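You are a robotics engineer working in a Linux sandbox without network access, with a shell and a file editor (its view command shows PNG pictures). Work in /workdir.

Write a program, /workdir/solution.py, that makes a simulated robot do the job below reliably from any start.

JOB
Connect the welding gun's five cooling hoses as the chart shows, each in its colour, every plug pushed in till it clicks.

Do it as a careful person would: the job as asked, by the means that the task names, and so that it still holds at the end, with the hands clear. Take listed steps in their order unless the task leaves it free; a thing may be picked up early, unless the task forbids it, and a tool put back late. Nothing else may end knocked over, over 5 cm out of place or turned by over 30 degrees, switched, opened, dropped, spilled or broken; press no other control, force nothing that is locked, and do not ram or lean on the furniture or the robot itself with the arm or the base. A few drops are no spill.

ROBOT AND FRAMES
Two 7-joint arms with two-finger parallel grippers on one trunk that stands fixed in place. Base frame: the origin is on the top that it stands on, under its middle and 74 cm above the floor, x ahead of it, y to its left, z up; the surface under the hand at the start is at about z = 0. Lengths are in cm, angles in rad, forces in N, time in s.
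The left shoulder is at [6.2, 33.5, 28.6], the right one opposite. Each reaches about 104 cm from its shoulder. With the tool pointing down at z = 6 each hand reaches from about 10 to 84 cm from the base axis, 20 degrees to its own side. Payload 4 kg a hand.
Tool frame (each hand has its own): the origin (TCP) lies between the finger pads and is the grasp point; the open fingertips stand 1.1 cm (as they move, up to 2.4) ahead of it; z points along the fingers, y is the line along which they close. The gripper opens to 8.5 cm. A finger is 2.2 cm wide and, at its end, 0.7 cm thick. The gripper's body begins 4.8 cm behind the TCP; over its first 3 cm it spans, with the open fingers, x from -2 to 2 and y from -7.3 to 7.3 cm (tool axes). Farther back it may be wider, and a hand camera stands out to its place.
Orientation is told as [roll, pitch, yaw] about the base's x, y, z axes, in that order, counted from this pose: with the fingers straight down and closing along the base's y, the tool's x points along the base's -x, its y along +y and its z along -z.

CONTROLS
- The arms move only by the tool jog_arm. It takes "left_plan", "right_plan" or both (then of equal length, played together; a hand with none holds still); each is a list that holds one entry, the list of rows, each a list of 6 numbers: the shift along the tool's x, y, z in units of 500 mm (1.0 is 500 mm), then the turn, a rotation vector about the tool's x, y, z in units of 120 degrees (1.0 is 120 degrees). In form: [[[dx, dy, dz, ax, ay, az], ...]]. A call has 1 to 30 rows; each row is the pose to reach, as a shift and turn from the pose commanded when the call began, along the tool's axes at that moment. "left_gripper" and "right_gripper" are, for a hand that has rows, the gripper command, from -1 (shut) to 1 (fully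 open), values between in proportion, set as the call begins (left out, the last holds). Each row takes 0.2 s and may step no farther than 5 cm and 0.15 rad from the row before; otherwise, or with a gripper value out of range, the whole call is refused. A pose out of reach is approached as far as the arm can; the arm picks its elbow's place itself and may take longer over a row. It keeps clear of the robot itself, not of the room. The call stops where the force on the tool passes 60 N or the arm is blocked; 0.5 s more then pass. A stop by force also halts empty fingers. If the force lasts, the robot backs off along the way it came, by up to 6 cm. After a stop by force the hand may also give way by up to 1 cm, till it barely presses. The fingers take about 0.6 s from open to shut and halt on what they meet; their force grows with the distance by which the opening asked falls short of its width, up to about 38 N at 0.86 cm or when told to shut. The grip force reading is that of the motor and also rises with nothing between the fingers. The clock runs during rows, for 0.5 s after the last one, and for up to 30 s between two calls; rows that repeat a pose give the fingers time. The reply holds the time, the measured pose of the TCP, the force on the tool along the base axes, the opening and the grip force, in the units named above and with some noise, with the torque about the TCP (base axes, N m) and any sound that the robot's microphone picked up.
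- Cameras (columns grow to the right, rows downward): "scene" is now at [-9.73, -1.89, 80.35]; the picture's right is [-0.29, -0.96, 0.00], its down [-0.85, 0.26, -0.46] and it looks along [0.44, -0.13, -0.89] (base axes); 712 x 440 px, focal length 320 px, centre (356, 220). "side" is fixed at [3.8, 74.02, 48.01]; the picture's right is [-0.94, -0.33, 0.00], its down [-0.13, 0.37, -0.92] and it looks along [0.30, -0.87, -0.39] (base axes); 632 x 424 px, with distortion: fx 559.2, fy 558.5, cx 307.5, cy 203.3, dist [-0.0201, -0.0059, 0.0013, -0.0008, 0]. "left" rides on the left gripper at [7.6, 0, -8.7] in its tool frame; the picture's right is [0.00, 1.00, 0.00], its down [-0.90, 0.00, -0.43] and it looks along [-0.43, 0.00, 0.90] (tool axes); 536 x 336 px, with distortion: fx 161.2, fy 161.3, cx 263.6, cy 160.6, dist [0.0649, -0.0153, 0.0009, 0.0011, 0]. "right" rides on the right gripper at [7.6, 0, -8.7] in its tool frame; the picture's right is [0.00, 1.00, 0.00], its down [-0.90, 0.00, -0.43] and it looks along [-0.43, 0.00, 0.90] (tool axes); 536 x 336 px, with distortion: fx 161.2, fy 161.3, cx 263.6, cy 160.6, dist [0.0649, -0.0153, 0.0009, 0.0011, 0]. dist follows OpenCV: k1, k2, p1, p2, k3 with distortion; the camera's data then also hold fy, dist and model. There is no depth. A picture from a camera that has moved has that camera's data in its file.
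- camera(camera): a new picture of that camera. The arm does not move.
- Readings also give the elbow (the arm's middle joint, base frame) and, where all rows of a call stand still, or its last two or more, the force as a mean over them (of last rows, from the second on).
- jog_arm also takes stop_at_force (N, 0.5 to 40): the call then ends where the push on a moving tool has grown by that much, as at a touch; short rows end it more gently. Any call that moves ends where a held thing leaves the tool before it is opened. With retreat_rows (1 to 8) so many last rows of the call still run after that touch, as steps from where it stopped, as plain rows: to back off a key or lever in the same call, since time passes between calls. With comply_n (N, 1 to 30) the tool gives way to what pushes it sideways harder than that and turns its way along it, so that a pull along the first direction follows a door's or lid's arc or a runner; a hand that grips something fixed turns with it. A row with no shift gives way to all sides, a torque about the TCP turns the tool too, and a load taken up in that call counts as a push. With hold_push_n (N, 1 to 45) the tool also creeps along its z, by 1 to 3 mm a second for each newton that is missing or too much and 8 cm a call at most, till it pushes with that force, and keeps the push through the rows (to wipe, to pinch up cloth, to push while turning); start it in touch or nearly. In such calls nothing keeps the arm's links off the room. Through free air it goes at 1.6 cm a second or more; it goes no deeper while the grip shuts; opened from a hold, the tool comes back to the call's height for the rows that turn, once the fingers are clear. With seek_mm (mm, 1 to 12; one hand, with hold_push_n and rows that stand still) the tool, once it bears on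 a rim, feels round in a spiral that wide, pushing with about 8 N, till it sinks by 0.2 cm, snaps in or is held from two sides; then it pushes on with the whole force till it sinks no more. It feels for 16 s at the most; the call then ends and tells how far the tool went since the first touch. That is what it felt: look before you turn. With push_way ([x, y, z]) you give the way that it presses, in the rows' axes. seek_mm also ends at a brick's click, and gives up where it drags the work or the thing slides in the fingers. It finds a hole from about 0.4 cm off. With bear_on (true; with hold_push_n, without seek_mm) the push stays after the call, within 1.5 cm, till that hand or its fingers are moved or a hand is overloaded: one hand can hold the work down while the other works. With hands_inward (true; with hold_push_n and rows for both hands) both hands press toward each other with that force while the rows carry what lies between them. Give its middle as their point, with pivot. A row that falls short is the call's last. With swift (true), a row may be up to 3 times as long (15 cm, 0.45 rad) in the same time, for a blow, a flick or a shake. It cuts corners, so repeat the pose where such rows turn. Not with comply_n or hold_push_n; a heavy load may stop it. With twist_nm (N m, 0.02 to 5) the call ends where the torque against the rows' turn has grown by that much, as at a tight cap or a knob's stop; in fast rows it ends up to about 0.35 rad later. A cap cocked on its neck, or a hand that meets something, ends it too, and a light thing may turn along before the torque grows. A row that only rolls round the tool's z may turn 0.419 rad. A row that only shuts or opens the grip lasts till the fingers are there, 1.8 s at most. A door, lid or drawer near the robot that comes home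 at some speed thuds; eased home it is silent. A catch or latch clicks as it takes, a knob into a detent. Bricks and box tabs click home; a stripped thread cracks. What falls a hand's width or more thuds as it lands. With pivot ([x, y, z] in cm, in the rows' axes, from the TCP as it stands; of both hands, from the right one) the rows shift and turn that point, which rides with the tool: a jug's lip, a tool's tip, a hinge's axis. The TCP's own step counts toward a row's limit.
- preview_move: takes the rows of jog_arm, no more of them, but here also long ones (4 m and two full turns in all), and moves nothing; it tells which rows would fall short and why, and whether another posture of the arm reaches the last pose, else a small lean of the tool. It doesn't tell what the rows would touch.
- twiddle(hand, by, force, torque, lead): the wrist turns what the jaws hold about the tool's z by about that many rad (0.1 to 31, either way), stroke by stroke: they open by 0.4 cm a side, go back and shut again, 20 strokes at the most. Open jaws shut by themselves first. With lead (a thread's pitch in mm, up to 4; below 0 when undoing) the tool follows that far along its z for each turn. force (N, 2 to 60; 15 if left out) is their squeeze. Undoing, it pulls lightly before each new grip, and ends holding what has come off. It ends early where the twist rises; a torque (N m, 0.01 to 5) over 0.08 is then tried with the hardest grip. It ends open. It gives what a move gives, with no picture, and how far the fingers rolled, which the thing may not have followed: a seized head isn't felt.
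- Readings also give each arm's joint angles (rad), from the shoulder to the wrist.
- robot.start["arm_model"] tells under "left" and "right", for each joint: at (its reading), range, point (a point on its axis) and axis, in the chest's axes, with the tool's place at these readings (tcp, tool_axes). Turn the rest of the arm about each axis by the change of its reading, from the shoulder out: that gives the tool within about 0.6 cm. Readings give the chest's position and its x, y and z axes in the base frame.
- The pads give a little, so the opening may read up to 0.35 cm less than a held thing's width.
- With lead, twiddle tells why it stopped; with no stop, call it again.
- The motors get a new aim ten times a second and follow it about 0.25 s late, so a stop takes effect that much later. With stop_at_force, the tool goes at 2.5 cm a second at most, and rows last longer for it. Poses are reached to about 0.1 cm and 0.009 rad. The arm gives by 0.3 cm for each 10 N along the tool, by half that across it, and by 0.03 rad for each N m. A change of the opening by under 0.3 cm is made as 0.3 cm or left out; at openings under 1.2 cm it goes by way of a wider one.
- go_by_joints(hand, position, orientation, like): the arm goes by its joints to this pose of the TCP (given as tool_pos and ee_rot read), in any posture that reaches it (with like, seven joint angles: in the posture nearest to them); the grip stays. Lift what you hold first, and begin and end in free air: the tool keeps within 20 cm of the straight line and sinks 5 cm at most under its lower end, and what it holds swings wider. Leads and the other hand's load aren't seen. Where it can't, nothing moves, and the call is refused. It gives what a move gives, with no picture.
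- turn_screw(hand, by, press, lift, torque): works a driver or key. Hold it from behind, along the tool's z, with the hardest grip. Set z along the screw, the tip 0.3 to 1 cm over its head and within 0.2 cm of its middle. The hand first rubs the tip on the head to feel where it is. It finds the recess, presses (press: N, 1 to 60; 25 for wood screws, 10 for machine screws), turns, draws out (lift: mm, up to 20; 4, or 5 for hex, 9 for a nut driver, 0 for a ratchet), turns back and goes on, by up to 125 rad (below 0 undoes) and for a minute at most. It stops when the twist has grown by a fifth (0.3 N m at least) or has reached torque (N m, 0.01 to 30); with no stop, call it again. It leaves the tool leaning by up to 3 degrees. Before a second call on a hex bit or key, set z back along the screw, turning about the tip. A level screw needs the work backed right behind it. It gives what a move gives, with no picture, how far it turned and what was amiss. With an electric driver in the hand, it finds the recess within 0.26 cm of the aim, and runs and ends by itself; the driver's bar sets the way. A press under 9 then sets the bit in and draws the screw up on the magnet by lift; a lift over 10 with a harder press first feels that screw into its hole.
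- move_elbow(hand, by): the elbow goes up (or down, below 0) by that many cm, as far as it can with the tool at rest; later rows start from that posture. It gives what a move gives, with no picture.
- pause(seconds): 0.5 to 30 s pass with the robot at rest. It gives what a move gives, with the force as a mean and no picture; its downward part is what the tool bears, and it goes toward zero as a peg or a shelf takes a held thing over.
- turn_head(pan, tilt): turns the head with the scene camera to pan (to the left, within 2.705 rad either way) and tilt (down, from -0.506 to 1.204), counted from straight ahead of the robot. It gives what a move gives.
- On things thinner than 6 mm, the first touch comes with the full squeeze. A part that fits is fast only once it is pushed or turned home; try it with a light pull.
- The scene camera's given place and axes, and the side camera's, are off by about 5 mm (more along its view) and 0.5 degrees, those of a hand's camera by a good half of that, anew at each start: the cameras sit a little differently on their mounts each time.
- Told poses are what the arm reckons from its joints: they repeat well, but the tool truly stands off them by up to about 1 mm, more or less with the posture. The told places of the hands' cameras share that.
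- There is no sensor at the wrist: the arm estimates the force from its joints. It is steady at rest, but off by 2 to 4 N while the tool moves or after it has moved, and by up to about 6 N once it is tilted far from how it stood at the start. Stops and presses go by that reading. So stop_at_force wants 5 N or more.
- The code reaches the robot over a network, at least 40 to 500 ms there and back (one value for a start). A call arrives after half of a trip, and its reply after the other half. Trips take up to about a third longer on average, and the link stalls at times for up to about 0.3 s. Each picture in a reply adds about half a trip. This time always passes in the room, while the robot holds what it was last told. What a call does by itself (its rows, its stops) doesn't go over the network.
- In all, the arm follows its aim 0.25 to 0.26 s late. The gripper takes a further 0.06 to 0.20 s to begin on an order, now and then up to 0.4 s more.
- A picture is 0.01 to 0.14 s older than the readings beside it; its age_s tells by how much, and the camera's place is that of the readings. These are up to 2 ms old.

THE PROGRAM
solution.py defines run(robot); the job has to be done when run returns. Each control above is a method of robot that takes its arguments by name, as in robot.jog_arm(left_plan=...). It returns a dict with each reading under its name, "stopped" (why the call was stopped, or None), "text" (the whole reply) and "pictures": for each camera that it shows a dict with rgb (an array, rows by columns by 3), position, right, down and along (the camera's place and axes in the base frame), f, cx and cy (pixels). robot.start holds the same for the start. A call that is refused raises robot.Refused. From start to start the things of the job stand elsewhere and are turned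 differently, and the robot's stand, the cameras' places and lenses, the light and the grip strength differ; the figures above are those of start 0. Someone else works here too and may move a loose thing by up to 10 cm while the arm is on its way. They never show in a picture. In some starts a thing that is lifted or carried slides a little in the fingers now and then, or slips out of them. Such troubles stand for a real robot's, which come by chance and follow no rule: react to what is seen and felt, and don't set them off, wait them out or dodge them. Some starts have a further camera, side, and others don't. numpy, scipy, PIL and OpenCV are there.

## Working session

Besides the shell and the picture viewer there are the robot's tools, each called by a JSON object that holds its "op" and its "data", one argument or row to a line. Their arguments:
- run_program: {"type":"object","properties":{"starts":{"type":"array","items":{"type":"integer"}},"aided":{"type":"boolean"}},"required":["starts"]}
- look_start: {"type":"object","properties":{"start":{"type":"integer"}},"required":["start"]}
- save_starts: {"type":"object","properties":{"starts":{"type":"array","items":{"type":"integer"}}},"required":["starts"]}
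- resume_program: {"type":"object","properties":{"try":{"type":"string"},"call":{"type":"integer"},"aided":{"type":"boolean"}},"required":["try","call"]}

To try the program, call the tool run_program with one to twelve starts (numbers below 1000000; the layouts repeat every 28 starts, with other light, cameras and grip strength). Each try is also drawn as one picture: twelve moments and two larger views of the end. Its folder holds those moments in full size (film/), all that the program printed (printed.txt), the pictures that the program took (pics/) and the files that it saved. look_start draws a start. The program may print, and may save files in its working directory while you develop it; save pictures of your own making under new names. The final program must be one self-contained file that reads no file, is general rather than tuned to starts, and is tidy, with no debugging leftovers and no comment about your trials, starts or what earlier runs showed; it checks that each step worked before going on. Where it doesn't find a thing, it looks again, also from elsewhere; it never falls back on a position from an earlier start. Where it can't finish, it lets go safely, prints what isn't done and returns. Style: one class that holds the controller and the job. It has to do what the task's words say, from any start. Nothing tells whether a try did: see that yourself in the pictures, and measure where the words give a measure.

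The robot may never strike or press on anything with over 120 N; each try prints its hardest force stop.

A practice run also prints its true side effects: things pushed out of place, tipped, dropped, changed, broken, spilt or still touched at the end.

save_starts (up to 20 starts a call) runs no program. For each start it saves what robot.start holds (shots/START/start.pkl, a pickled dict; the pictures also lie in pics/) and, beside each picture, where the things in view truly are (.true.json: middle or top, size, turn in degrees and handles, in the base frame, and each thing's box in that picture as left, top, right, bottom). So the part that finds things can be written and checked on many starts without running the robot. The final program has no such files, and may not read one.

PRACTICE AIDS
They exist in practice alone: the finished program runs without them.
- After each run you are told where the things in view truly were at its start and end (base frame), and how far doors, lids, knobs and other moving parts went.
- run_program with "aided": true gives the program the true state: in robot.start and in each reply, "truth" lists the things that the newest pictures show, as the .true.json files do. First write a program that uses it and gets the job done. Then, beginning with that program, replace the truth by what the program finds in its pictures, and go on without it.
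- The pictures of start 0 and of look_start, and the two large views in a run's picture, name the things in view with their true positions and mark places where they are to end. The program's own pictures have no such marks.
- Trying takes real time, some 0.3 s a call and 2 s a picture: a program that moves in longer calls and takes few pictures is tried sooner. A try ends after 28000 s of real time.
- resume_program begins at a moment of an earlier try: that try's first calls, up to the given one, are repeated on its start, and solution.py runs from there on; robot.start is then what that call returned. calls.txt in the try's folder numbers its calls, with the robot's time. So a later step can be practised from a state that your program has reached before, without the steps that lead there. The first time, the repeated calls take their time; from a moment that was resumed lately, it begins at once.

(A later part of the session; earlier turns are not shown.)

View /workdir/v/s0.png

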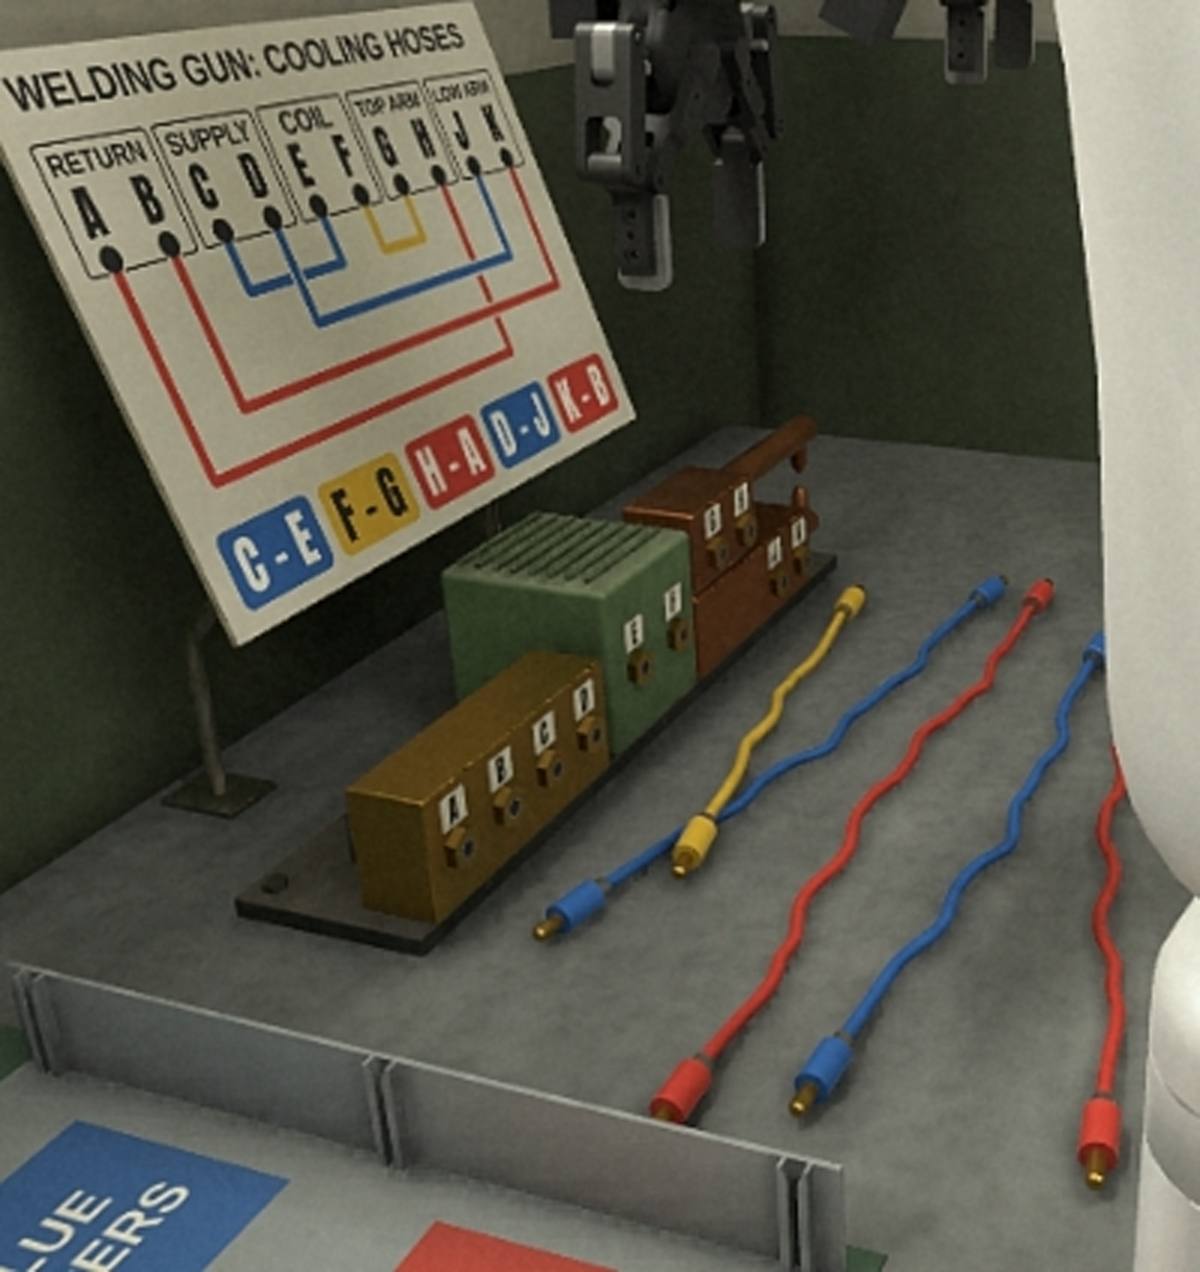

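View /workdir/v/side0.png

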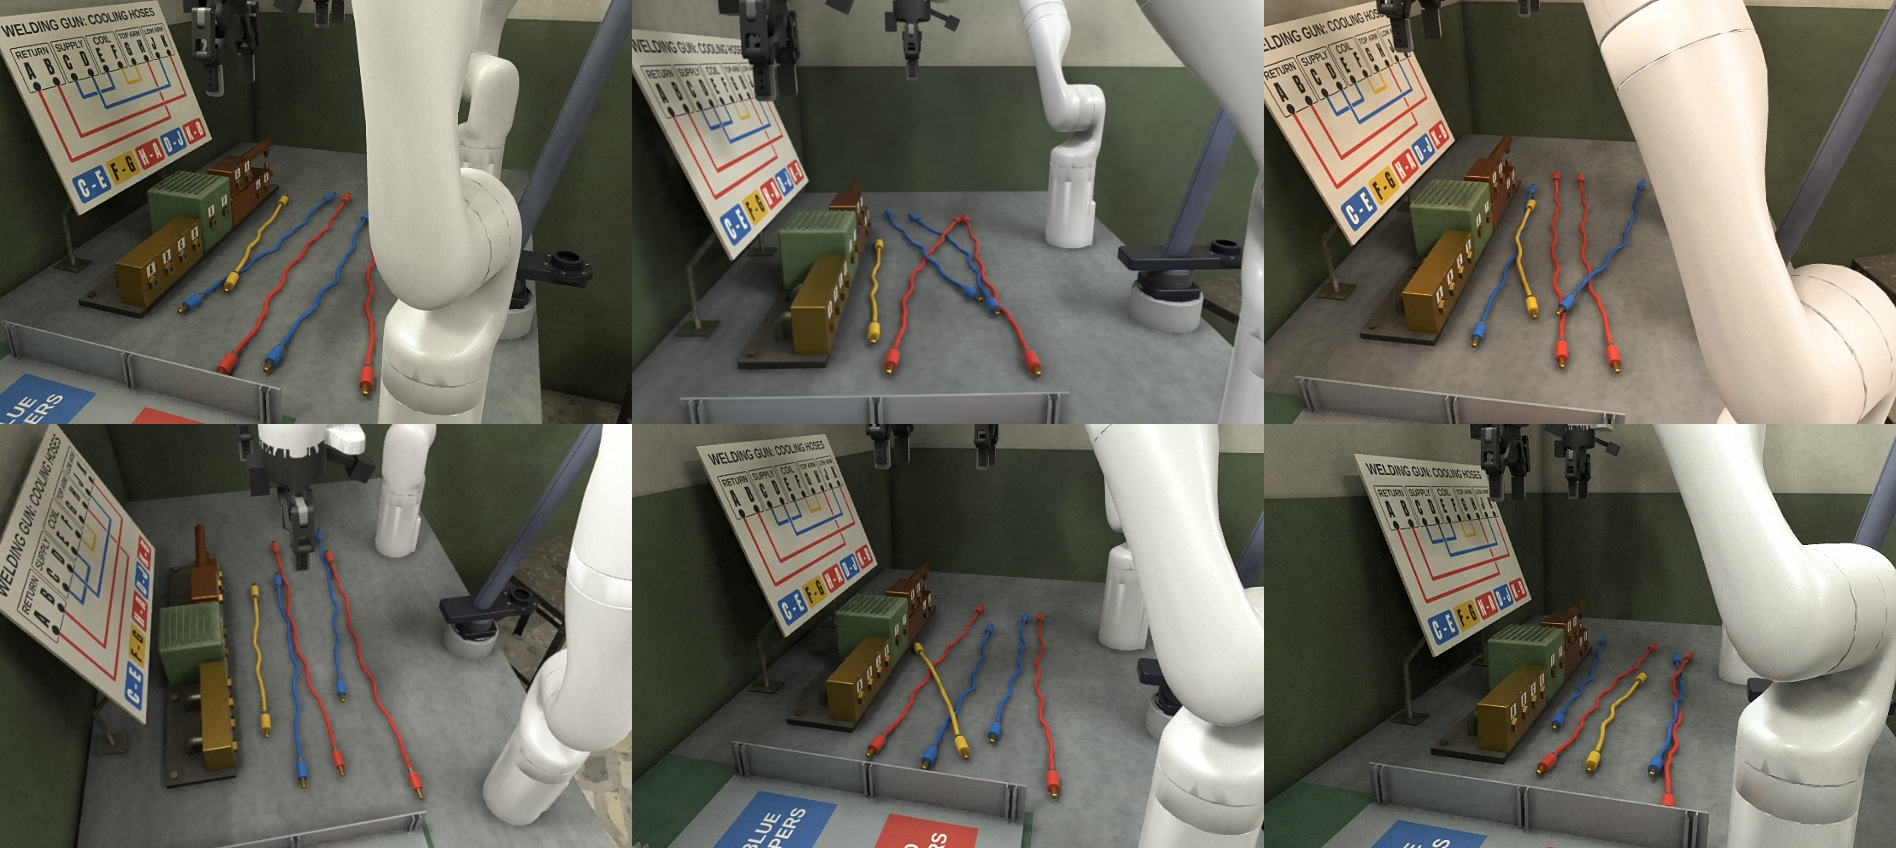

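View /workdir/v/scene0.png

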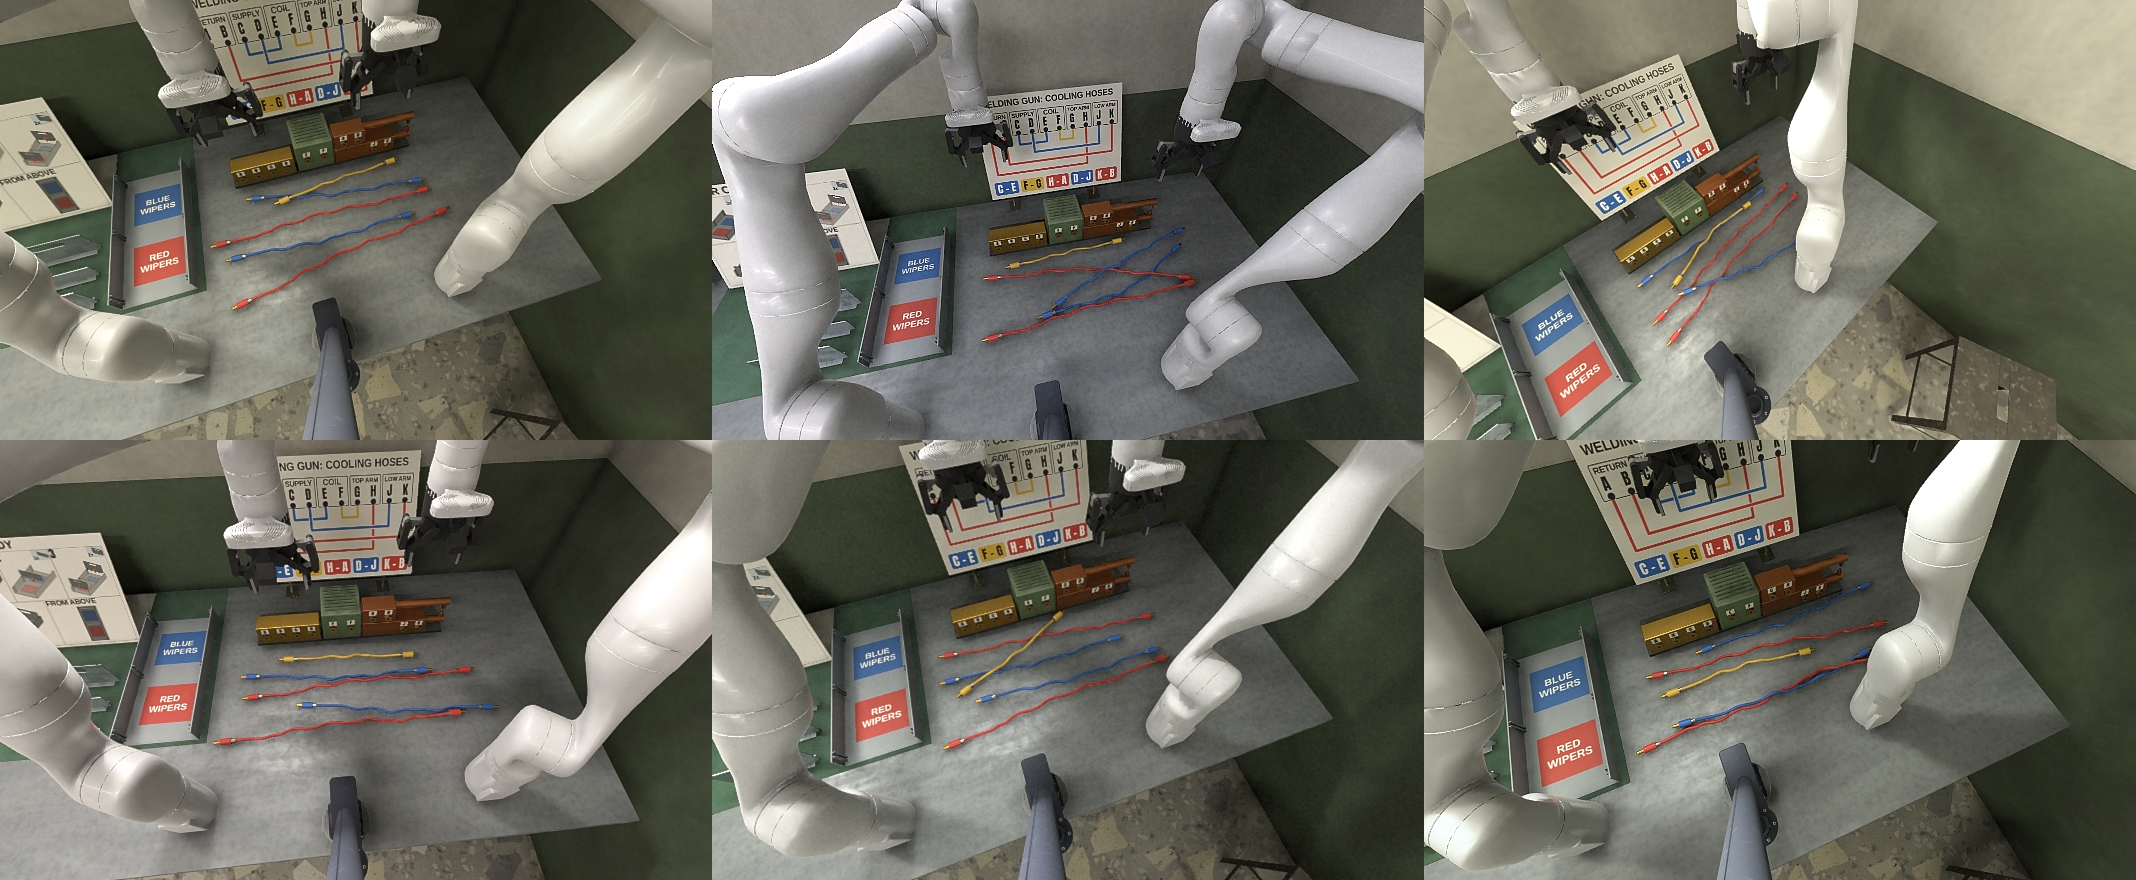

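View /workdir/v/scene1.png

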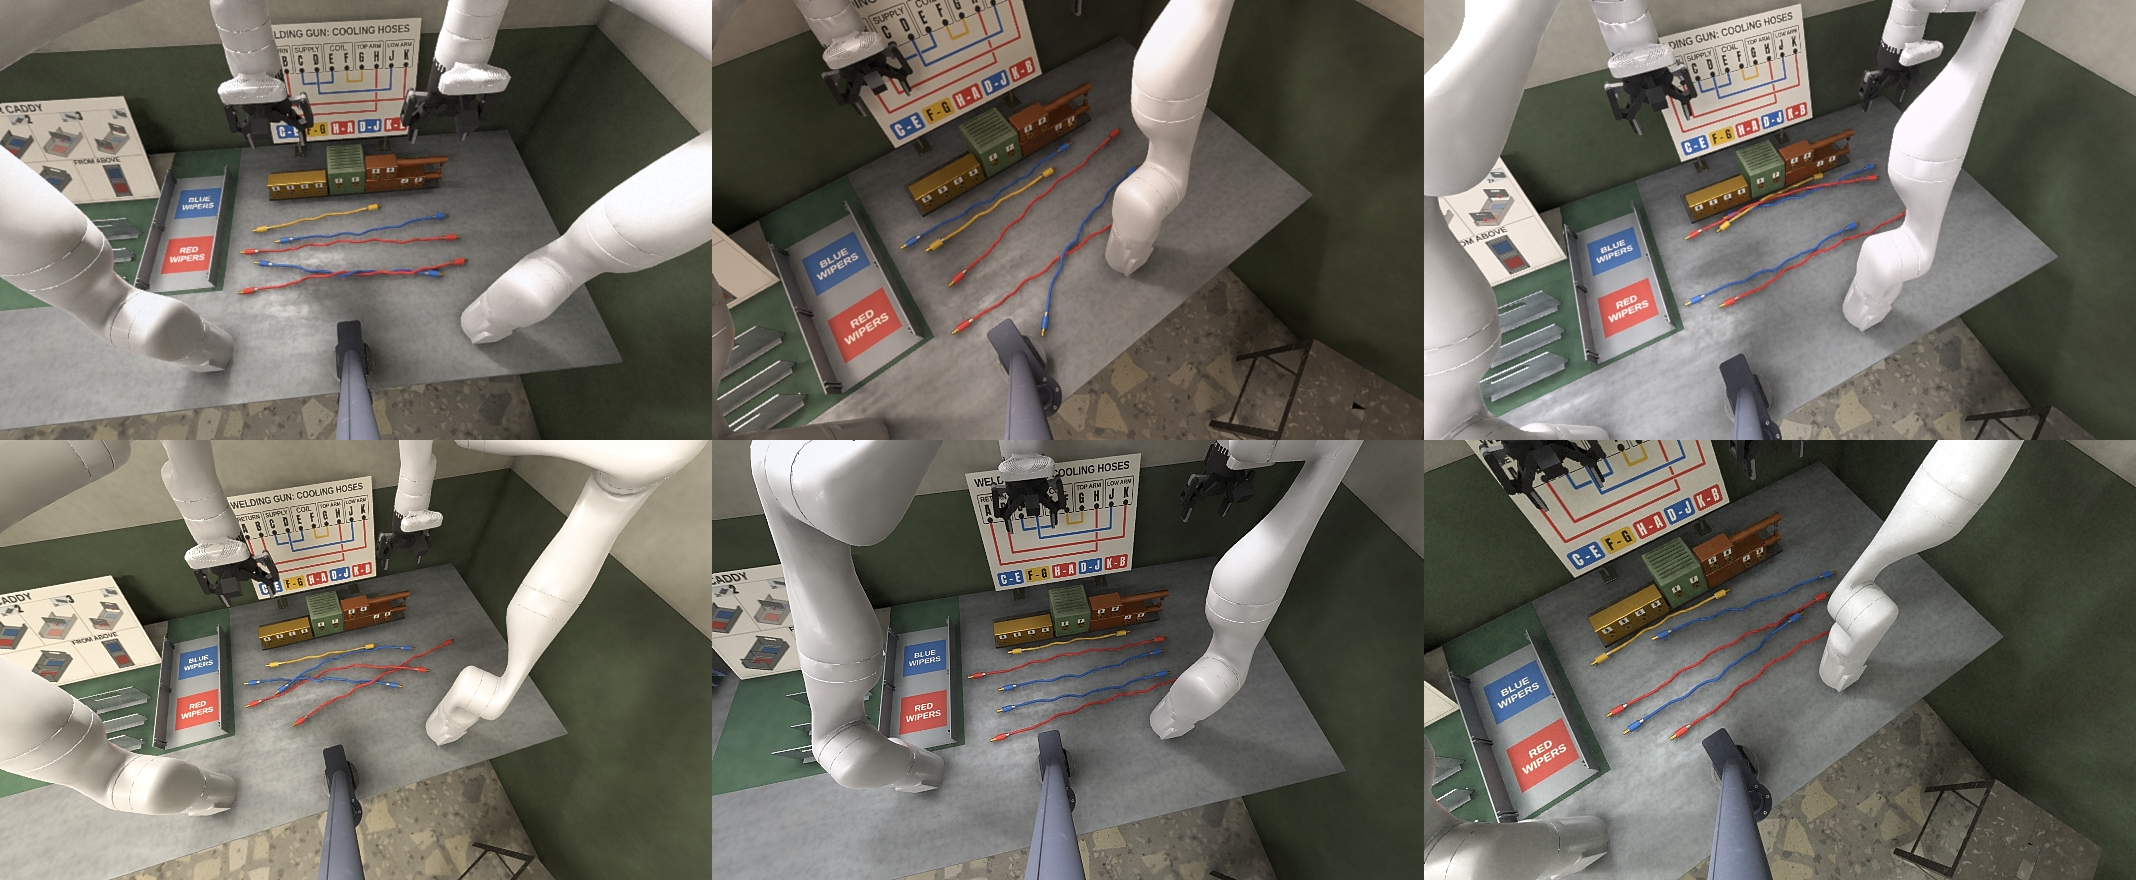

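```bash
cd /workdir; cat > tri.py <<'E'
import json, numpy as np, cv2
def ray(c,u,v):
    K=np.array([[c['f'],0,c['cx']],[0,c.get('fy',c['f']),c['cy']],[0,0,1]])
    p=cv2.undistortPoints(np.array([[[u,v]]],float),K,np.array(c.get('dist',[0]*5),float))[0,0]
    d=p[0]*np.array(c['right'])+p[1]*np.array(c['down'])+np.array(c['along'])
    return np.array(c['position']),d/np.linalg.norm(d)
def tri(rs):
    A=sum(np.eye(3)-np.outer(d,d) for o,d in rs); b=sum((np.eye(3)-np.outer(d,d))@o for o,d in rs)
    return np.linalg.solve(A,b)
if __name__=='__main__':
    sc=json.load(open('shots/0/pics/000_scene.json')); sd=json.load(open('shots/0/pics/000_side.json'))
    for n,a,b in [('A',(241,177),(151,269)),('D',(285,166),(194,233)),('E',(307,156),(211,211)),('G',(341,139),(238,173)),('K',(385,138),(266,177)),('chartBL',(232,124),(79,215)),('chartBR',(373,95),(212,139))]:
        print(n,tri([ray(sc,*a),ray(sd,*b)]).round(1))
E
python3 tri.py
python3 -c "
import json,pickle
for i in range(14):
    t={}
    for c in ['scene','left','right','side']:
        for x in json.load(open(f'shots/{i}/pics/000_{c}.true.json'))['things']:
            if 'plug' in x['name']: t[tuple(x['centre'])]=x
    d=pickle.load(open(f'shots/{i}/start.pkl','rb'))
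    print(i,[(x['name'][0],*x['centre']) for x in t.values()])
    print('   ',d['left_tool_pos'],d['right_tool_pos'],d['left_joint angles'],d['right_joint angles'],d['pictures']['scene']['position'],d['pictures']['scene']['f'],d['pictures']['left']['f'],d['pictures']['right']['f'],d['pictures']['left']['rgb'].shape,d['pictures']['scene']['rgb'].shape)
"
```

```text
A [49.1 13.8  6.7]
D [49.1  1.3  6.9]
E [49.6 -5.4  8.1]
G [ 49.2 -15.6  11.9]
K [ 49.9 -29.3   6.5]
chartBL [62.4 12.3 13.2]
chartBR [ 61.5 -28.8  13.6]
0 [('b', 27.2, 19.6, 0.8), ('b', 26.2, -28.1, 0.8), ('b', 44.0, 11.8, 0.8), ('b', 36.2, -35.3, 0.8), ('y', 40.9, 4.3, 0.9), ('y', 45.2, -30.2, 0.8), ('r', 14.7, 19.9, 0.8), ('r', 24.5, -38.1, 0.8), ('r', 32.4, 23.1, 0.8), ('r', 32.5, -35.7, 0.8)]
    [36.61, 8.54, 34.44] [32.0, -19.83, 39.99] [0.429, 0.209, -0.304, 1.513, 0.063, 1.429, 2.405] [0.592, -0.058, 0.117, 1.618, 0.007, 1.581, 2.669] [-9.73 -1.89 80.35] 320.2 161.2 161.2 (336, 536, 3) (440, 712, 3)
1 [('b', 26.0, -2.4, 0.8), ('b', 39.6, -47.5, 0.8), ('b', 28.9, -6.8, 0.8), ('b', 46.1, -51.4, 0.8), ('y', 44.0, 4.9, 0.8), ('y', 46.4, -29.8, 0.8), ('r', 22.9, 12.6, 0.8), ('r', 27.0, -46.0, 0.8), ('r', 41.0, 11.7, 0.8), ('r', 29.0, -45.5, 0.9)]
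    [53.97, 6.13, 34.78] [38.98, -37.83, 35.08] [0.353, 0.623, -0.36, 0.892, 0.208, 1.656, 2.512] [1.847, -0.627, 1.255, 1.689, 0.595, 1.656, 2.539] [-8.27 -1.64 81.88] 302.0 161.2 161.2 (336, 536, 3) (440, 712, 3)
2 [('b', 27.1, -3.1, 1.5), ('b', 16.3, -49.4, 0.8), ('b', 38.7, 4.3, 0.8), ('b', 40.9, -43.5, 0.8), ('y', 32.1, -2.6, 0.8), ('y', 39.5, -36.2, 0.9), ('r', 19.0, 6.5, 0.8), ('r', 30.8, -51.0, 0.8), ('r', 26.1, 6.7, 0.8), ('r', 36.6, -51.3, 0.8)]
    [45.75, -4.69, 40.73] [40.42, -46.15, 39.47] [0.798, 0.623, 0.113, 0.658, -0.07, 1.862, 2.417] [0.457, 0.169, 1.012, 1.463, -0.143, 1.587, -2.595] [-10.8   -4.97  81.  ] 278.7 161.2 161.2 (336, 536, 3) (440, 712, 3)
3 [('b', 28.6, 8.2, 0.8), ('b', 23.7, -39.4, 0.8), ('b', 38.6, 23.3, 0.8), ('b', 36.3, -24.4, 0.8), ('y', 43.3, 13.1, 0.8), ('y', 41.8, -21.7, 0.8), ('r', 20.7, 28.3, 0.8), ('r', 22.9, -30.4, 0.8), ('r', 32.2, 22.4, 0.8), ('r', 35.3, -36.3, 0.8)]
    [36.64, 8.39, 36.52] [40.92, -20.98, 36.48] [0.387, 0.213, -0.368, 1.445, 0.077, 1.497, 2.389] [-0.583, 0.356, -1.283, 1.501, 0.34, 1.538, 2.447] [-8.92 -0.71 80.9 ] 332.4 161.2 161.2 (336, 536, 3) (440, 712, 3)
4 [('b', 27.9, 7.9, 0.8), ('b', 27.2, -39.9, 0.8), ('b', 36.1, 16.1, 0.8), ('b', 34.3, -31.7, 0.8), ('y', 31.9, 12.6, 0.8), ('y', 47.3, -18.6, 0.8), ('r', 18.8, 17.7, 0.8), ('r', 23.8, -40.9, 0.8), ('r', 44.4, 15.1, 0.8), ('r', 38.5, -43.5, 0.8)]
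    [45.92, -2.6, 39.59] [35.76, -29.02, 37.03] [0.745, 0.571, 0.045, 0.791, -0.026, 1.78, 2.429] [1.943, -0.529, 1.157, 1.712, 0.482, 1.649, 2.34] [-9.62 -2.21 80.54] 325.7 161.2 161.2 (336, 536, 3) (440, 712, 3)
5 [('b', 19.0, 8.7, 0.9), ('b', 19.5, -38.9, 0.9), ('b', 35.6, -1.7, 0.8), ('b', 38.2, -49.4, 0.8), ('y', 27.4, 9.4, 0.8), ('y', 25.4, -25.2, 0.8), ('r', 16.5, 17.5, 0.9), ('r', 17.0, -41.1, 0.8), ('r', 33.4, 11.6, 0.8), ('r', 25.6, -46.7, 0.8)]
    [45.31, -7.9, 36.25] [44.6, -50.31, 35.83] [0.836, 0.656, 0.087, 0.745, -0.056, 1.74, 2.365] [0.056, 0.29, 0.672, 1.401, -0.18, 1.511, -2.534] [-10.16  -2.47  80.16] 348.7 161.2 161.2 (336, 536, 3) (440, 712, 3)
6 [('b', 27.6, 22.5, 0.8), ('b', 20.1, -24.5, 0.8), ('b', 34.3, 17.0, 0.8), ('b', 38.4, -30.7, 0.8), ('y', 38.7, 23.8, 0.8), ('y', 43.5, -10.7, 0.8), ('r', 20.0, 26.1, 0.8), ('r', 22.9, -32.4, 0.8), ('r', 31.6, 26.7, 0.8), ('r', 30.7, -32.1, 0.8)]
    [36.03, 10.8, 38.12] [32.34, -19.19, 40.28] [0.332, 0.162, -0.37, 1.456, 0.059, 1.536, 2.443] [0.532, -0.042, 0.052, 1.595, 0.002, 1.59, 2.662] [-8.98 -0.7  80.85] 307.4 161.2 161.2 (336, 536, 3) (440, 712, 3)
7 [('b', 3.8, -7.9, 0.8), ('b', 23.1, -50.6, 0.8), ('b', 39.5, 7.5, 0.8), ('b', 40.6, -40.3, 0.8), ('y', 35.2, 2.9, 0.8), ('y', 36.3, -31.9, 0.8), ('r', 14.2, 6.9, 0.8), ('r', 14.1, -52.0, 0.8), ('r', 24.5, 2.6, 0.8), ('r', 36.0, -55.1, 0.8)]
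    [54.1, -5.55, 28.21] [40.49, -47.88, 39.71] [0.565, 0.824, -0.33, 0.721, 0.241, 1.623, 2.36] [0.124, 0.154, 0.653, 1.428, -0.094, 1.59, -2.62] [-10.87  -3.77  80.19] 348.9 161.2 161.2 (336, 536, 3) (440, 712, 3)
8 [('b', 26.5, 3.5, 0.8), ('b', 27.5, -44.3, 0.8), ('b', 46.5, -14.5, 0.8), ('b', 44.2, -62.3, 0.8), ('y', 43.9, -11.0, 0.9), ('y', 48.3, -45.4, 0.8), ('r', 22.2, -4.0, 0.8), ('r', 24.3, -62.7, 0.8), ('r', 45.3, -2.2, 0.9), ('r', 40.0, -60.2, 0.8)]
    [45.61, -5.52, 39.68] [39.89, -54.7, 31.11] [0.817, 0.63, 0.133, 0.681, -0.082, 1.834, 2.412] [-0.173, 0.243, 0.518, 1.592, -0.124, 1.34, -2.435] [-9.48 -3.22 81.08] 328.1 161.2 161.2 (336, 536, 3) (440, 712, 3)
9 [('b', 37.1, 21.6, 0.8), ('b', 23.4, -24.0, 0.8), ('b', 31.9, 12.4, 0.9), ('b', 35.9, -33.8, 0.8), ('y', 42.2, 13.8, 0.8), ('y', 40.3, -21.0, 0.8), ('r', 19.7, 8.4, 0.8), ('r', 34.2, -48.6, 0.9), ('r', 29.4, 21.7, 0.8), ('r', 26.3, -35.1, 0.9)]
    [36.44, 9.25, 38.75] [45.3, -29.97, 31.97] [0.38, 0.19, -0.353, 1.4, 0.066, 1.562, 2.414] [-0.792, 0.555, -1.419, 1.555, 0.55, 1.504, 2.503] [-9.37 -1.84 80.67] 262.7 161.2 161.2 (336, 536, 3) (440, 712, 3)
10 [('b', 18.5, 10.9, 0.8), ('b', 20.1, -36.9, 0.8), ('b', 24.9, 9.8, 0.8), ('b', 27.7, -37.9, 0.8), ('y', 36.8, 5.8, 0.8), ('y', 36.7, -29.0, 0.8), ('r', 10.8, 13.4, 0.8), ('r', 18.2, -45.0, 0.8), ('r', 30.7, 18.4, 0.8), ('r', 32.0, -40.3, 0.8)]
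    [45.73, -4.75, 38.25] [43.81, -44.87, 36.63] [0.815, 0.604, 0.145, 0.777, -0.084, 1.765, 2.429] [0.48, 0.279, 1.07, 1.471, -0.244, 1.534, -2.559] [-9.65 -1.27 80.28] 290.0 161.2 161.2 (336, 536, 3) (440, 712, 3)
11 [('b', 21.6, 14.6, 0.8), ('b', 24.1, -33.1, 0.8), ('b', 39.2, -1.5, 0.8), ('b', 30.2, -48.5, 0.8), ('y', 41.9, 14.1, 0.8), ('y', 41.5, -20.6, 0.8), ('r', 14.4, 6.4, 0.8), ('r', 16.8, -52.4, 0.8), ('r', 27.4, 16.2, 0.8), ('r', 25.3, -42.5, 0.8)]
    [45.92, -2.21, 39.78] [32.53, -32.5, 40.76] [0.644, 0.574, -0.183, 0.789, 0.101, 1.785, 2.365] [1.6, -0.449, 0.984, 1.669, 0.374, 1.721, 2.534] [-11.1   -3.4   79.85] 343.2 161.2 161.2 (336, 536, 3) (440, 712, 3)
12 [('b', 18.9, 10.0, 0.8), ('b', 30.3, -36.5, 0.8), ('b', 29.5, 18.0, 0.8), ('b', 35.0, -29.5, 0.8), ('y', 36.2, 12.1, 0.8), ('y', 36.6, -22.7, 0.8), ('r', 12.8, 11.3, 0.8), ('r', 14.3, -47.5, 0.8), ('r', 17.5, 21.1, 0.8), ('r', 17.8, -37.7, 0.8)]
    [54.27, 2.47, 32.85] [37.42, -26.76, 38.92] [0.475, 0.67, -0.213, 0.845, 0.131, 1.637, 2.508] [2.056, -0.478, 1.258, 1.609, 0.457, 1.677, 2.36] [-9.79 -3.25 80.79] 283.9 161.2 161.2 (336, 536, 3) (440, 712, 3)
13 [('b', 28.9, -1.0, 0.8), ('b', 46.3, -45.1, 1.0), ('b', 39.9, 10.6, 0.8), ('b', 10.9, -24.2, 0.8), ('y', 46.6, -2.9, 0.8), ('y', 43.4, -37.5, 0.8), ('r', 21.8, 15.4, 0.8), ('r', 27.8, -43.1, 0.8), ('r', 46.2, 16.4, 0.8), ('r', 34.4, -40.8, 0.8)]
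    [37.0, 7.14, 39.09] [39.57, -23.57, 37.53] [0.459, 0.23, -0.311, 1.339, 0.07, 1.583, 2.379] [-0.777, 0.447, -1.581, 1.525, 0.449, 1.614, 2.356] [-9.27 -1.22 80.63] 346.6 161.2 161.2 (336, 536, 3) (440, 712, 3)
```

```bash
cd /workdir; cat > base.py <<'E'
import numpy as np, cv2, time, pickle
from scipy.spatial.transform import Rotation as Rot, Slerp
R0=np.diag([-1.,1,-1])
def rpy(r,p,y): return Rot.from_euler('xyz',[r,p,y]).as_matrix()@R0
class B:
    def __init__(s,robot):
        s.r=robot; s.last=robot.start; s.n=0
    def pose(s,h):
        return np.array(s.last[h+'_tool_pos']), rpy(*s.last[h+'_ee_rot'])
    def rows(s,h,p,R,step=4.5,rstep=0.13):
        p0,Ra=s.pose(h)
        d=Ra.T@(np.array(p,float)-p0); w=Rot.from_matrix(Ra.T@R).as_rotvec()
        n=int(max(1,np.ceil(np.linalg.norm(d)/step),np.ceil(np.linalg.norm(w)/rstep)))
        return [list(map(float,np.r_[d*k/n/50,w*k/n/np.radians(120)])) for k in range(1,n+1)]
    def move(s,h,p,R,grip=None,step=4.5,show=False,**kw):
        rows=s.rows(h,p,R,step)
        a={h+'_plan':[rows[:30]]}
        if grip is not None: a[h+'_gripper']=grip
        t=time.time()
        s.last=s.r.jog_arm(**a,**kw)
        print('move',h,np.round(p,2),'->',s.last[h+'_tool_pos'],s.last[h+'_ee_rot'],'F',s.last[h+'_wrist_force'],'gap',s.last[h+'_finger_gap'],s.last['stopped'],'pics',list(s.last.get('pictures',{})),'t',s.last['time_s'],'q',s.last[h+'_joint angles'])
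        if show: print(s.last['text'])
        if len(rows)>30 and not s.last['stopped']: s.move(h,p,R,grip,step,**kw)
    def still(s,h,n=1,grip=None,show=False,**kw):
        a={h+'_plan':[[[0]*6]*n]}
        if grip is not None: a[h+'_gripper']=grip
        s.last=s.r.jog_arm(**a,**kw)
        print('still',h,s.last[h+'_tool_pos'],s.last[h+'_ee_rot'],'F',s.last[h+'_wrist_force'],'gap',s.last[h+'_finger_gap'],s.last[h+'_grip_force'],s.last['stopped'],'t',s.last['time_s'])
        if show: print(s.last['text'])
    def cam(s,c):
        r=s.r.camera(camera=c)
        s.last=r
        pickle.dump(r,open(f'cam{s.n:02d}_{c}.pkl','wb')); s.n+=1
        return r['pictures'][c]
E
cat base.py > solution.py; cat >> solution.py <<'E'
def run(robot):
    b=B(robot)
    b.move('right',[30,-45,35],rpy(0,0,0),show=True)
    b.cam('scene'); print(b.last['text'], b.last.keys())
    b.move('left',[36,10,18],rpy(0,-0.5,0))
    b.cam('left')
    b.move('left',[42,10,11],rpy(0,-0.6,0))
    b.cam('left');b.cam('side')
    b.move('left',[42,-2,12],rpy(0,-0.6,0))
    b.cam('left')
    b.move('left',[42,-14,13],rpy(0,-0.6,0))
    b.cam('left')
    b.move('left',[42,-24,12],rpy(0,-0.6,0))
    b.cam('left')
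    b.move('left',[40,-24,20],rpy(0,-0.3,0))
    b.cam('left')
    b.move('left',[40,-8,20],rpy(0,-0.3,0))
    b.cam('left')
    b.move('left',[40,8,20],rpy(0,-0.3,0))
    b.cam('left')
    b.move('left',[35,-8,22],rpy(0,0.2,0))
    b.cam('left')
E
```

```text
(no output)
```

{"op": "run_program", "data": {
  "starts": [0],
  "aided": true
}}

```text
start 0: the program crashed; ended at 2 s after 2 calls; force stops 0; side effects: none; picture: runs/003_start0/film.png
truly, at the start (base frame, cm): blue cooling hose middle [26.1, -4.2, 0.4]; blue hose plug middle [27.2, 19.6, 0.8], turned 176.0 degrees; blue hose plug middle [26.2, -28.1, 0.8], turned 2.0 degrees; blue cooling hose middle [39.5, -11.6, 0.4]; blue hose plug middle [44.0, 11.8, 0.8], turned 170.0 degrees; blue hose plug middle [36.2, -35.3, 0.8], turned -9.0 degrees; yellow cooling hose middle [43.4, -12.9, 0.6]; yellow hose plug middle [40.9, 4.3, 0.9], turned 25.0 degrees; yellow hose plug middle [45.2, -30.2, 0.8], turned -174.0 degrees; red cooling hose middle [20.1, -9.1, 0.4]; red hose plug middle [14.7, 19.9, 0.8], turned 14.0 degrees; red hose plug middle [24.5, -38.1, 0.8], turned 11.0 degrees; red cooling hose middle [32.9, -6.3, 0.4]; red hose plug middle [32.4, 23.1, 0.8], turned 4.0 degrees; red hose plug middle [32.5, -35.7, 0.8], turned 1.0 degrees
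truly, at the end (base frame, cm): blue cooling hose middle [26.1, -4.2, 0.4]; blue hose plug middle [27.2, 19.6, 0.8], turned 176.0 degrees; blue hose plug middle [26.2, -28.1, 0.8], turned 2.0 degrees; blue cooling hose middle [39.5, -11.6, 0.4]; blue hose plug middle [44.0, 11.8, 0.8], turned 170.0 degrees; blue hose plug middle [36.2, -35.3, 0.8], turned -9.0 degrees; yellow cooling hose middle [43.4, -12.9, 0.6]; yellow hose plug middle [40.9, 4.3, 0.9], turned 25.0 degrees; yellow hose plug middle [45.2, -30.2, 0.8], turned -174.0 degrees; red cooling hose middle [20.1, -9.1, 0.4]; red hose plug middle [14.7, 19.9, 0.8], turned 14.0 degrees; red hose plug middle [24.5, -38.1, 0.8], turned 11.0 degrees; red cooling hose middle [32.9, -6.3, 0.4]; red hose plug middle [32.4, 23.1, 0.8], turned 4.0 degrees; red hose plug middle [32.5, -35.7, 0.8], turned 1.0 degrees
move right [ 30 -45  35] -> [29.94, -45.02, 35.01] [0.002, 0.0, 0.002] F [-1.8, 0.9, -0.6] gap 8.52 None pics [] t 2.3 q [1.072, -0.426, 1.049, 1.841, 0.365, 1.525, 3.063]
time_s: 2.3
left_tool_pos: [36.6, 8.54, 34.44]
left_ee_rot: [0.0, 0.0, 0.0]
left_wrist_force: [-0.8, -0.3, 0.3]
left_torque: [0.04, -0.12, 0.01]
left_finger_gap: 8.52
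left_grip_force: 0.0
left_joint angles: [0.429, 0.209, -0.304, 1.513, 0.063, 1.429, 2.405]
left_elbow: [14.01, 29.99, 69.81]
right_tool_pos: [29.94, -45.02, 35.01]
right_ee_rot: [0.002, 0.0, 0.002]
right_wrist_force: [-1.8, 0.9, -0.6]
right_torque: [-0.02, -0.3, 0.03]
right_finger_gap: 8.52
right_grip_force: 0.1
right_joint angles: [1.072, -0.426, 1.049, 1.841, 0.365, 1.525, 3.063]
right_elbow: [-1.29, -48.2, 67.1]
right joints allow a turn about the tool's z of: [6.283, -0.698]
chest position: [-0.0, -0.0, 28.57]
chest axes: [[1.0, 0.0, 0.0], [0.0, 1.0, 0.0], [0.0, 0.0, 1.0]]
head pan, tilt: [-0.293, 1.091]
taken dict_keys(['stopped', 'text', 'taken', 'truth', 'pictures'])
Traceback (most recent call last):
  File "solution.py", line 39, in run
    b.move('left',[36,10,18],rpy(0,-0.5,0))
    ~~~~~~^^^^^^^^^^^^^^^^^^^^^^^^^^^^^^^^^
  File "solution.py", line 16, in move
    rows=s.rows(h,p,R,step)
  File "solution.py", line 11, in rows
    p0,Ra=s.pose(h)
          ~~~~~~^^^
  File "solution.py", line 9, in pose
    return np.array(s.last[h+'_tool_pos']), rpy(*s.last[h+'_ee_rot'])
                    ~~~~~~^^^^^^^^^^^^^^^
KeyError: 'left_tool_pos'
```

```bash
cd /workdir; sed -i 's/^        s.last=r$/        r={**s.last,**r}/' base.py solution.py; sed -i "s/; print(b.last\['text'\], b.last.keys())//" solution.py; ls -R runs/003_start0 | head -40; cat runs/003_start0/calls.txt
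```

```text
runs/003_start0:
calls.txt
cam00_scene.pkl
film
film.png
pics
printed.txt
solution.py

runs/003_start0/film:
00_0s.png
01_0s.png
02_0s.png
03_2s.png
04_2s.png
05_2s.png
06_2s.png
07_2s.png
08_2s.png
09_2s.png
10_2s.png
11_2s.png

runs/003_start0/pics:
000_left.json
000_left.png
000_right.json
000_right.png
000_scene.json
000_scene.png
000_side.json
000_side.png
002_scene.json
002_scene.png
1 2.3 s jog_arm
2 2.4 s camera
```

{"op": "run_program", "data": {
  "starts": [0],
  "aided": true
}}

```text
start 0: the program ran to its end; ended at 19 s after 21 calls; force stops 0; side effects: none; picture: runs/004_start0/film.png
truly, at the start (base frame, cm): blue cooling hose middle [26.1, -4.2, 0.4]; blue hose plug middle [27.2, 19.6, 0.8], turned 176.0 degrees; blue hose plug middle [26.2, -28.1, 0.8], turned 2.0 degrees; blue cooling hose middle [39.5, -11.6, 0.4]; blue hose plug middle [44.0, 11.8, 0.8], turned 170.0 degrees; blue hose plug middle [36.2, -35.3, 0.8], turned -9.0 degrees; yellow cooling hose middle [43.4, -12.9, 0.6]; yellow hose plug middle [40.9, 4.3, 0.9], turned 25.0 degrees; yellow hose plug middle [45.2, -30.2, 0.8], turned -174.0 degrees; red cooling hose middle [20.1, -9.1, 0.4]; red hose plug middle [14.7, 19.9, 0.8], turned 14.0 degrees; red hose plug middle [24.5, -38.1, 0.8], turned 11.0 degrees; red cooling hose middle [32.9, -6.3, 0.4]; red hose plug middle [32.4, 23.1, 0.8], turned 4.0 degrees; red hose plug middle [32.5, -35.7, 0.8], turned 1.0 degrees
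truly, at the end (base frame, cm): blue cooling hose middle [26.1, -4.2, 0.4]; blue hose plug middle [27.2, 19.6, 0.8], turned 176.0 degrees; blue hose plug middle [26.2, -28.1, 0.8], turned 2.0 degrees; blue cooling hose middle [39.5, -11.6, 0.4]; blue hose plug middle [44.0, 11.8, 0.8], turned 170.0 degrees; blue hose plug middle [36.2, -35.3, 0.8], turned -9.0 degrees; yellow cooling hose middle [43.4, -12.9, 0.6]; yellow hose plug middle [40.9, 4.3, 0.9], turned 25.0 degrees; yellow hose plug middle [45.2, -30.2, 0.8], turned -174.0 degrees; red cooling hose middle [20.1, -9.1, 0.4]; red hose plug middle [14.7, 19.9, 0.8], turned 14.0 degrees; red hose plug middle [24.5, -38.1, 0.8], turned 11.0 degrees; red cooling hose middle [32.9, -6.3, 0.4]; red hose plug middle [32.4, 23.1, 0.8], turned 4.0 degrees; red hose plug middle [32.5, -35.7, 0.8], turned 1.0 degrees
move right [ 30 -45  35] -> [29.99, -45.01, 34.95] [0.002, 0.0, 0.002] F [-1.8, 1.0, -0.7] gap 8.52 None pics [] t 2.2 q [1.073, -0.424, 1.052, 1.841, 0.365, 1.524, 3.063]
time_s: 2.2
left_tool_pos: [36.6, 8.52, 34.44]
left_ee_rot: [0.0, 0.0, 0.0]
left_wrist_force: [-1.0, -0.4, 0.1]
left_torque: [0.07, -0.16, 0.01]
left_finger_gap: 8.52
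left_grip_force: 0.0
left_joint angles: [0.431, 0.209, -0.304, 1.513, 0.063, 1.429, 2.405]
left_elbow: [13.99, 29.89, 69.78]
right_tool_pos: [29.99, -45.01, 34.95]
right_ee_rot: [0.002, 0.0, 0.002]
right_wrist_force: [-1.8, 1.0, -0.7]
right_torque: [-0.05, -0.28, 0.04]
right_finger_gap: 8.52
right_grip_force: 0.1
right_joint angles: [1.073, -0.424, 1.052, 1.841, 0.365, 1.524, 3.063]
right_elbow: [-1.29, -48.2, 67.19]
right joints allow a turn about the tool's z of: [6.283, -0.698]
chest position: [-0.0, -0.0, 28.57]
chest axes: [[1.0, 0.0, 0.0], [0.0, 1.0, 0.0], [0.0, 0.0, 1.0]]
head pan, tilt: [-0.293, 1.091]
move left [36 10 18] -> [36.02, 9.99, 17.96] [-0.002, -0.494, -0.002] F [-0.7, 1.1, 1.1] gap 8.52 None pics [] t 4.4 q [0.986, 0.194, 0.01, 2.279, 0.859, 0.541, 1.445]
move left [42 10 11] -> [42.06, 10.09, 11.06] [0.004, -0.602, 0.004] F [-1.9, -0.1, 1.1] gap 8.52 None pics [] t 6.2 q [1.059, 0.469, 0.22, 2.334, 1.707, 0.36, 0.613]
move left [42 -2 12] -> [41.96, -1.96, 12.12] [0.0, -0.602, -0.005] F [-1.3, -1.8, -0.3] gap 8.52 None pics [] t 8.6 q [1.068, 0.565, -0.019, 2.005, 1.168, 0.586, 1.054]
move left [ 42 -14  13] -> [42.01, -14.06, 12.97] [0.002, -0.601, 0.002] F [-1.9, -0.4, 0.4] gap 8.52 None pics [] t 9.9 q [1.108, 0.731, -0.14, 1.602, 0.956, 0.833, 1.258]
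move left [ 42 -24  12] -> [41.94, -23.97, 12.01] [0.0, -0.601, 0.004] F [-1.2, -0.3, 0.8] gap 8.52 None pics [] t 11.3 q [1.168, 0.927, -0.182, 1.211, 0.881, 1.016, 1.386]
move left [ 40 -24  20] -> [40.04, -24.02, 19.94] [-0.005, -0.3, -0.005] F [1.2, -1.2, 1.8] gap 8.52 None pics [] t 13.4 q [1.0, 0.878, -0.391, 0.944, 0.604, 1.297, 1.756]
move left [40 -8 20] -> [39.96, -7.91, 20.04] [0.002, -0.297, 0.0] F [-2.1, -0.5, -0.4] gap 8.52 None pics [] t 15.2 q [0.749, 0.557, -0.429, 1.566, 0.586, 1.004, 1.731]
move left [40  8 20] -> [39.98, 7.96, 20.04] [0.0, -0.3, 0.0] F [-1.3, -1.9, -0.4] gap 8.52 None pics [] t 16.9 q [0.45, 0.29, -0.417, 1.977, 0.504, 0.756, 1.955]
move left [35 -8 22] -> [35.0, -8.04, 22.0] [0.0, 0.192, 0.004] F [1.0, -1.8, -0.2] gap 8.52 None pics [] t 18.5 q [0.565, 0.684, -0.56, 1.285, 0.182, 1.358, 2.056]
```

```bash
ls -R /workdir/runs/004_start0 | head -80
```

```text
/workdir/runs/004_start0:
calls.txt
cam00_scene.pkl
cam01_left.pkl
cam02_left.pkl
cam03_side.pkl
cam04_left.pkl
cam05_left.pkl
cam06_left.pkl
cam07_left.pkl
cam08_left.pkl
cam09_left.pkl
cam10_left.pkl
film
film.png
pics
printed.txt
solution.py

/workdir/runs/004_start0/film:
00_0s.png
01_0s.png
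02_2s.png
03_2s.png
04_2s.png
05_9s.png
06_9s.png
07_15s.png
08_15s.png
09_15s.png
10_19s.png
11_19s.png

/workdir/runs/004_start0/pics:
000_left.json
000_left.png
000_right.json
000_right.png
000_scene.json
000_scene.png
000_side.json
000_side.png
002_scene.json
002_scene.png
004_left.json
004_left.png
006_left.json
006_left.png
007_side.json
007_side.png
010_left.json
010_left.png
012_left.json
012_left.png
014_left.json
014_left.png
016_left.json
016_left.png
019_left.json
019_left.png
021_left.json
021_left.png
023_left.json
023_left.png
```

```bash
cd /workdir; cat > mont.py <<'E'
import sys, cv2, numpy as np
out,cols,scale=sys.argv[1],int(sys.argv[2]),float(sys.argv[3])
ims=[]
for f in sys.argv[4:]:
    im=cv2.imread(f)
    if 'left' in f.split('/')[-1] or 'right' in f.split('/')[-1]: im=im[::-1,::-1].copy()
    im=cv2.resize(im,None,fx=scale,fy=scale,interpolation=cv2.INTER_CUBIC if scale>1 else cv2.INTER_AREA)
    cv2.putText(im,f.split('/')[-1][:-4],(4,14),0,0.5,(0,255,0),1)
    ims.append(im)
H=max(i.shape[0] for i in ims);W=max(i.shape[1] for i in ims)
rows=(len(ims)+cols-1)//cols
M=np.zeros((rows*H,cols*W,3),np.uint8)
for k,i in enumerate(ims): M[k//cols*H:k//cols*H+i.shape[0],k%cols*W:k%cols*W+i.shape[1]]=i
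cv2.imwrite(out,M)
E
P=runs/004_start0/pics; python3 mont.py v/a.png 2 1.8 $P/004_left.png $P/006_left.png $P/010_left.png $P/012_left.png;  python3 mont.py v/b.png 2 1.5 $P/014_left.png $P/019_left.png $P/023_left.png $P/007_side.png
```

```text
(no output)
```

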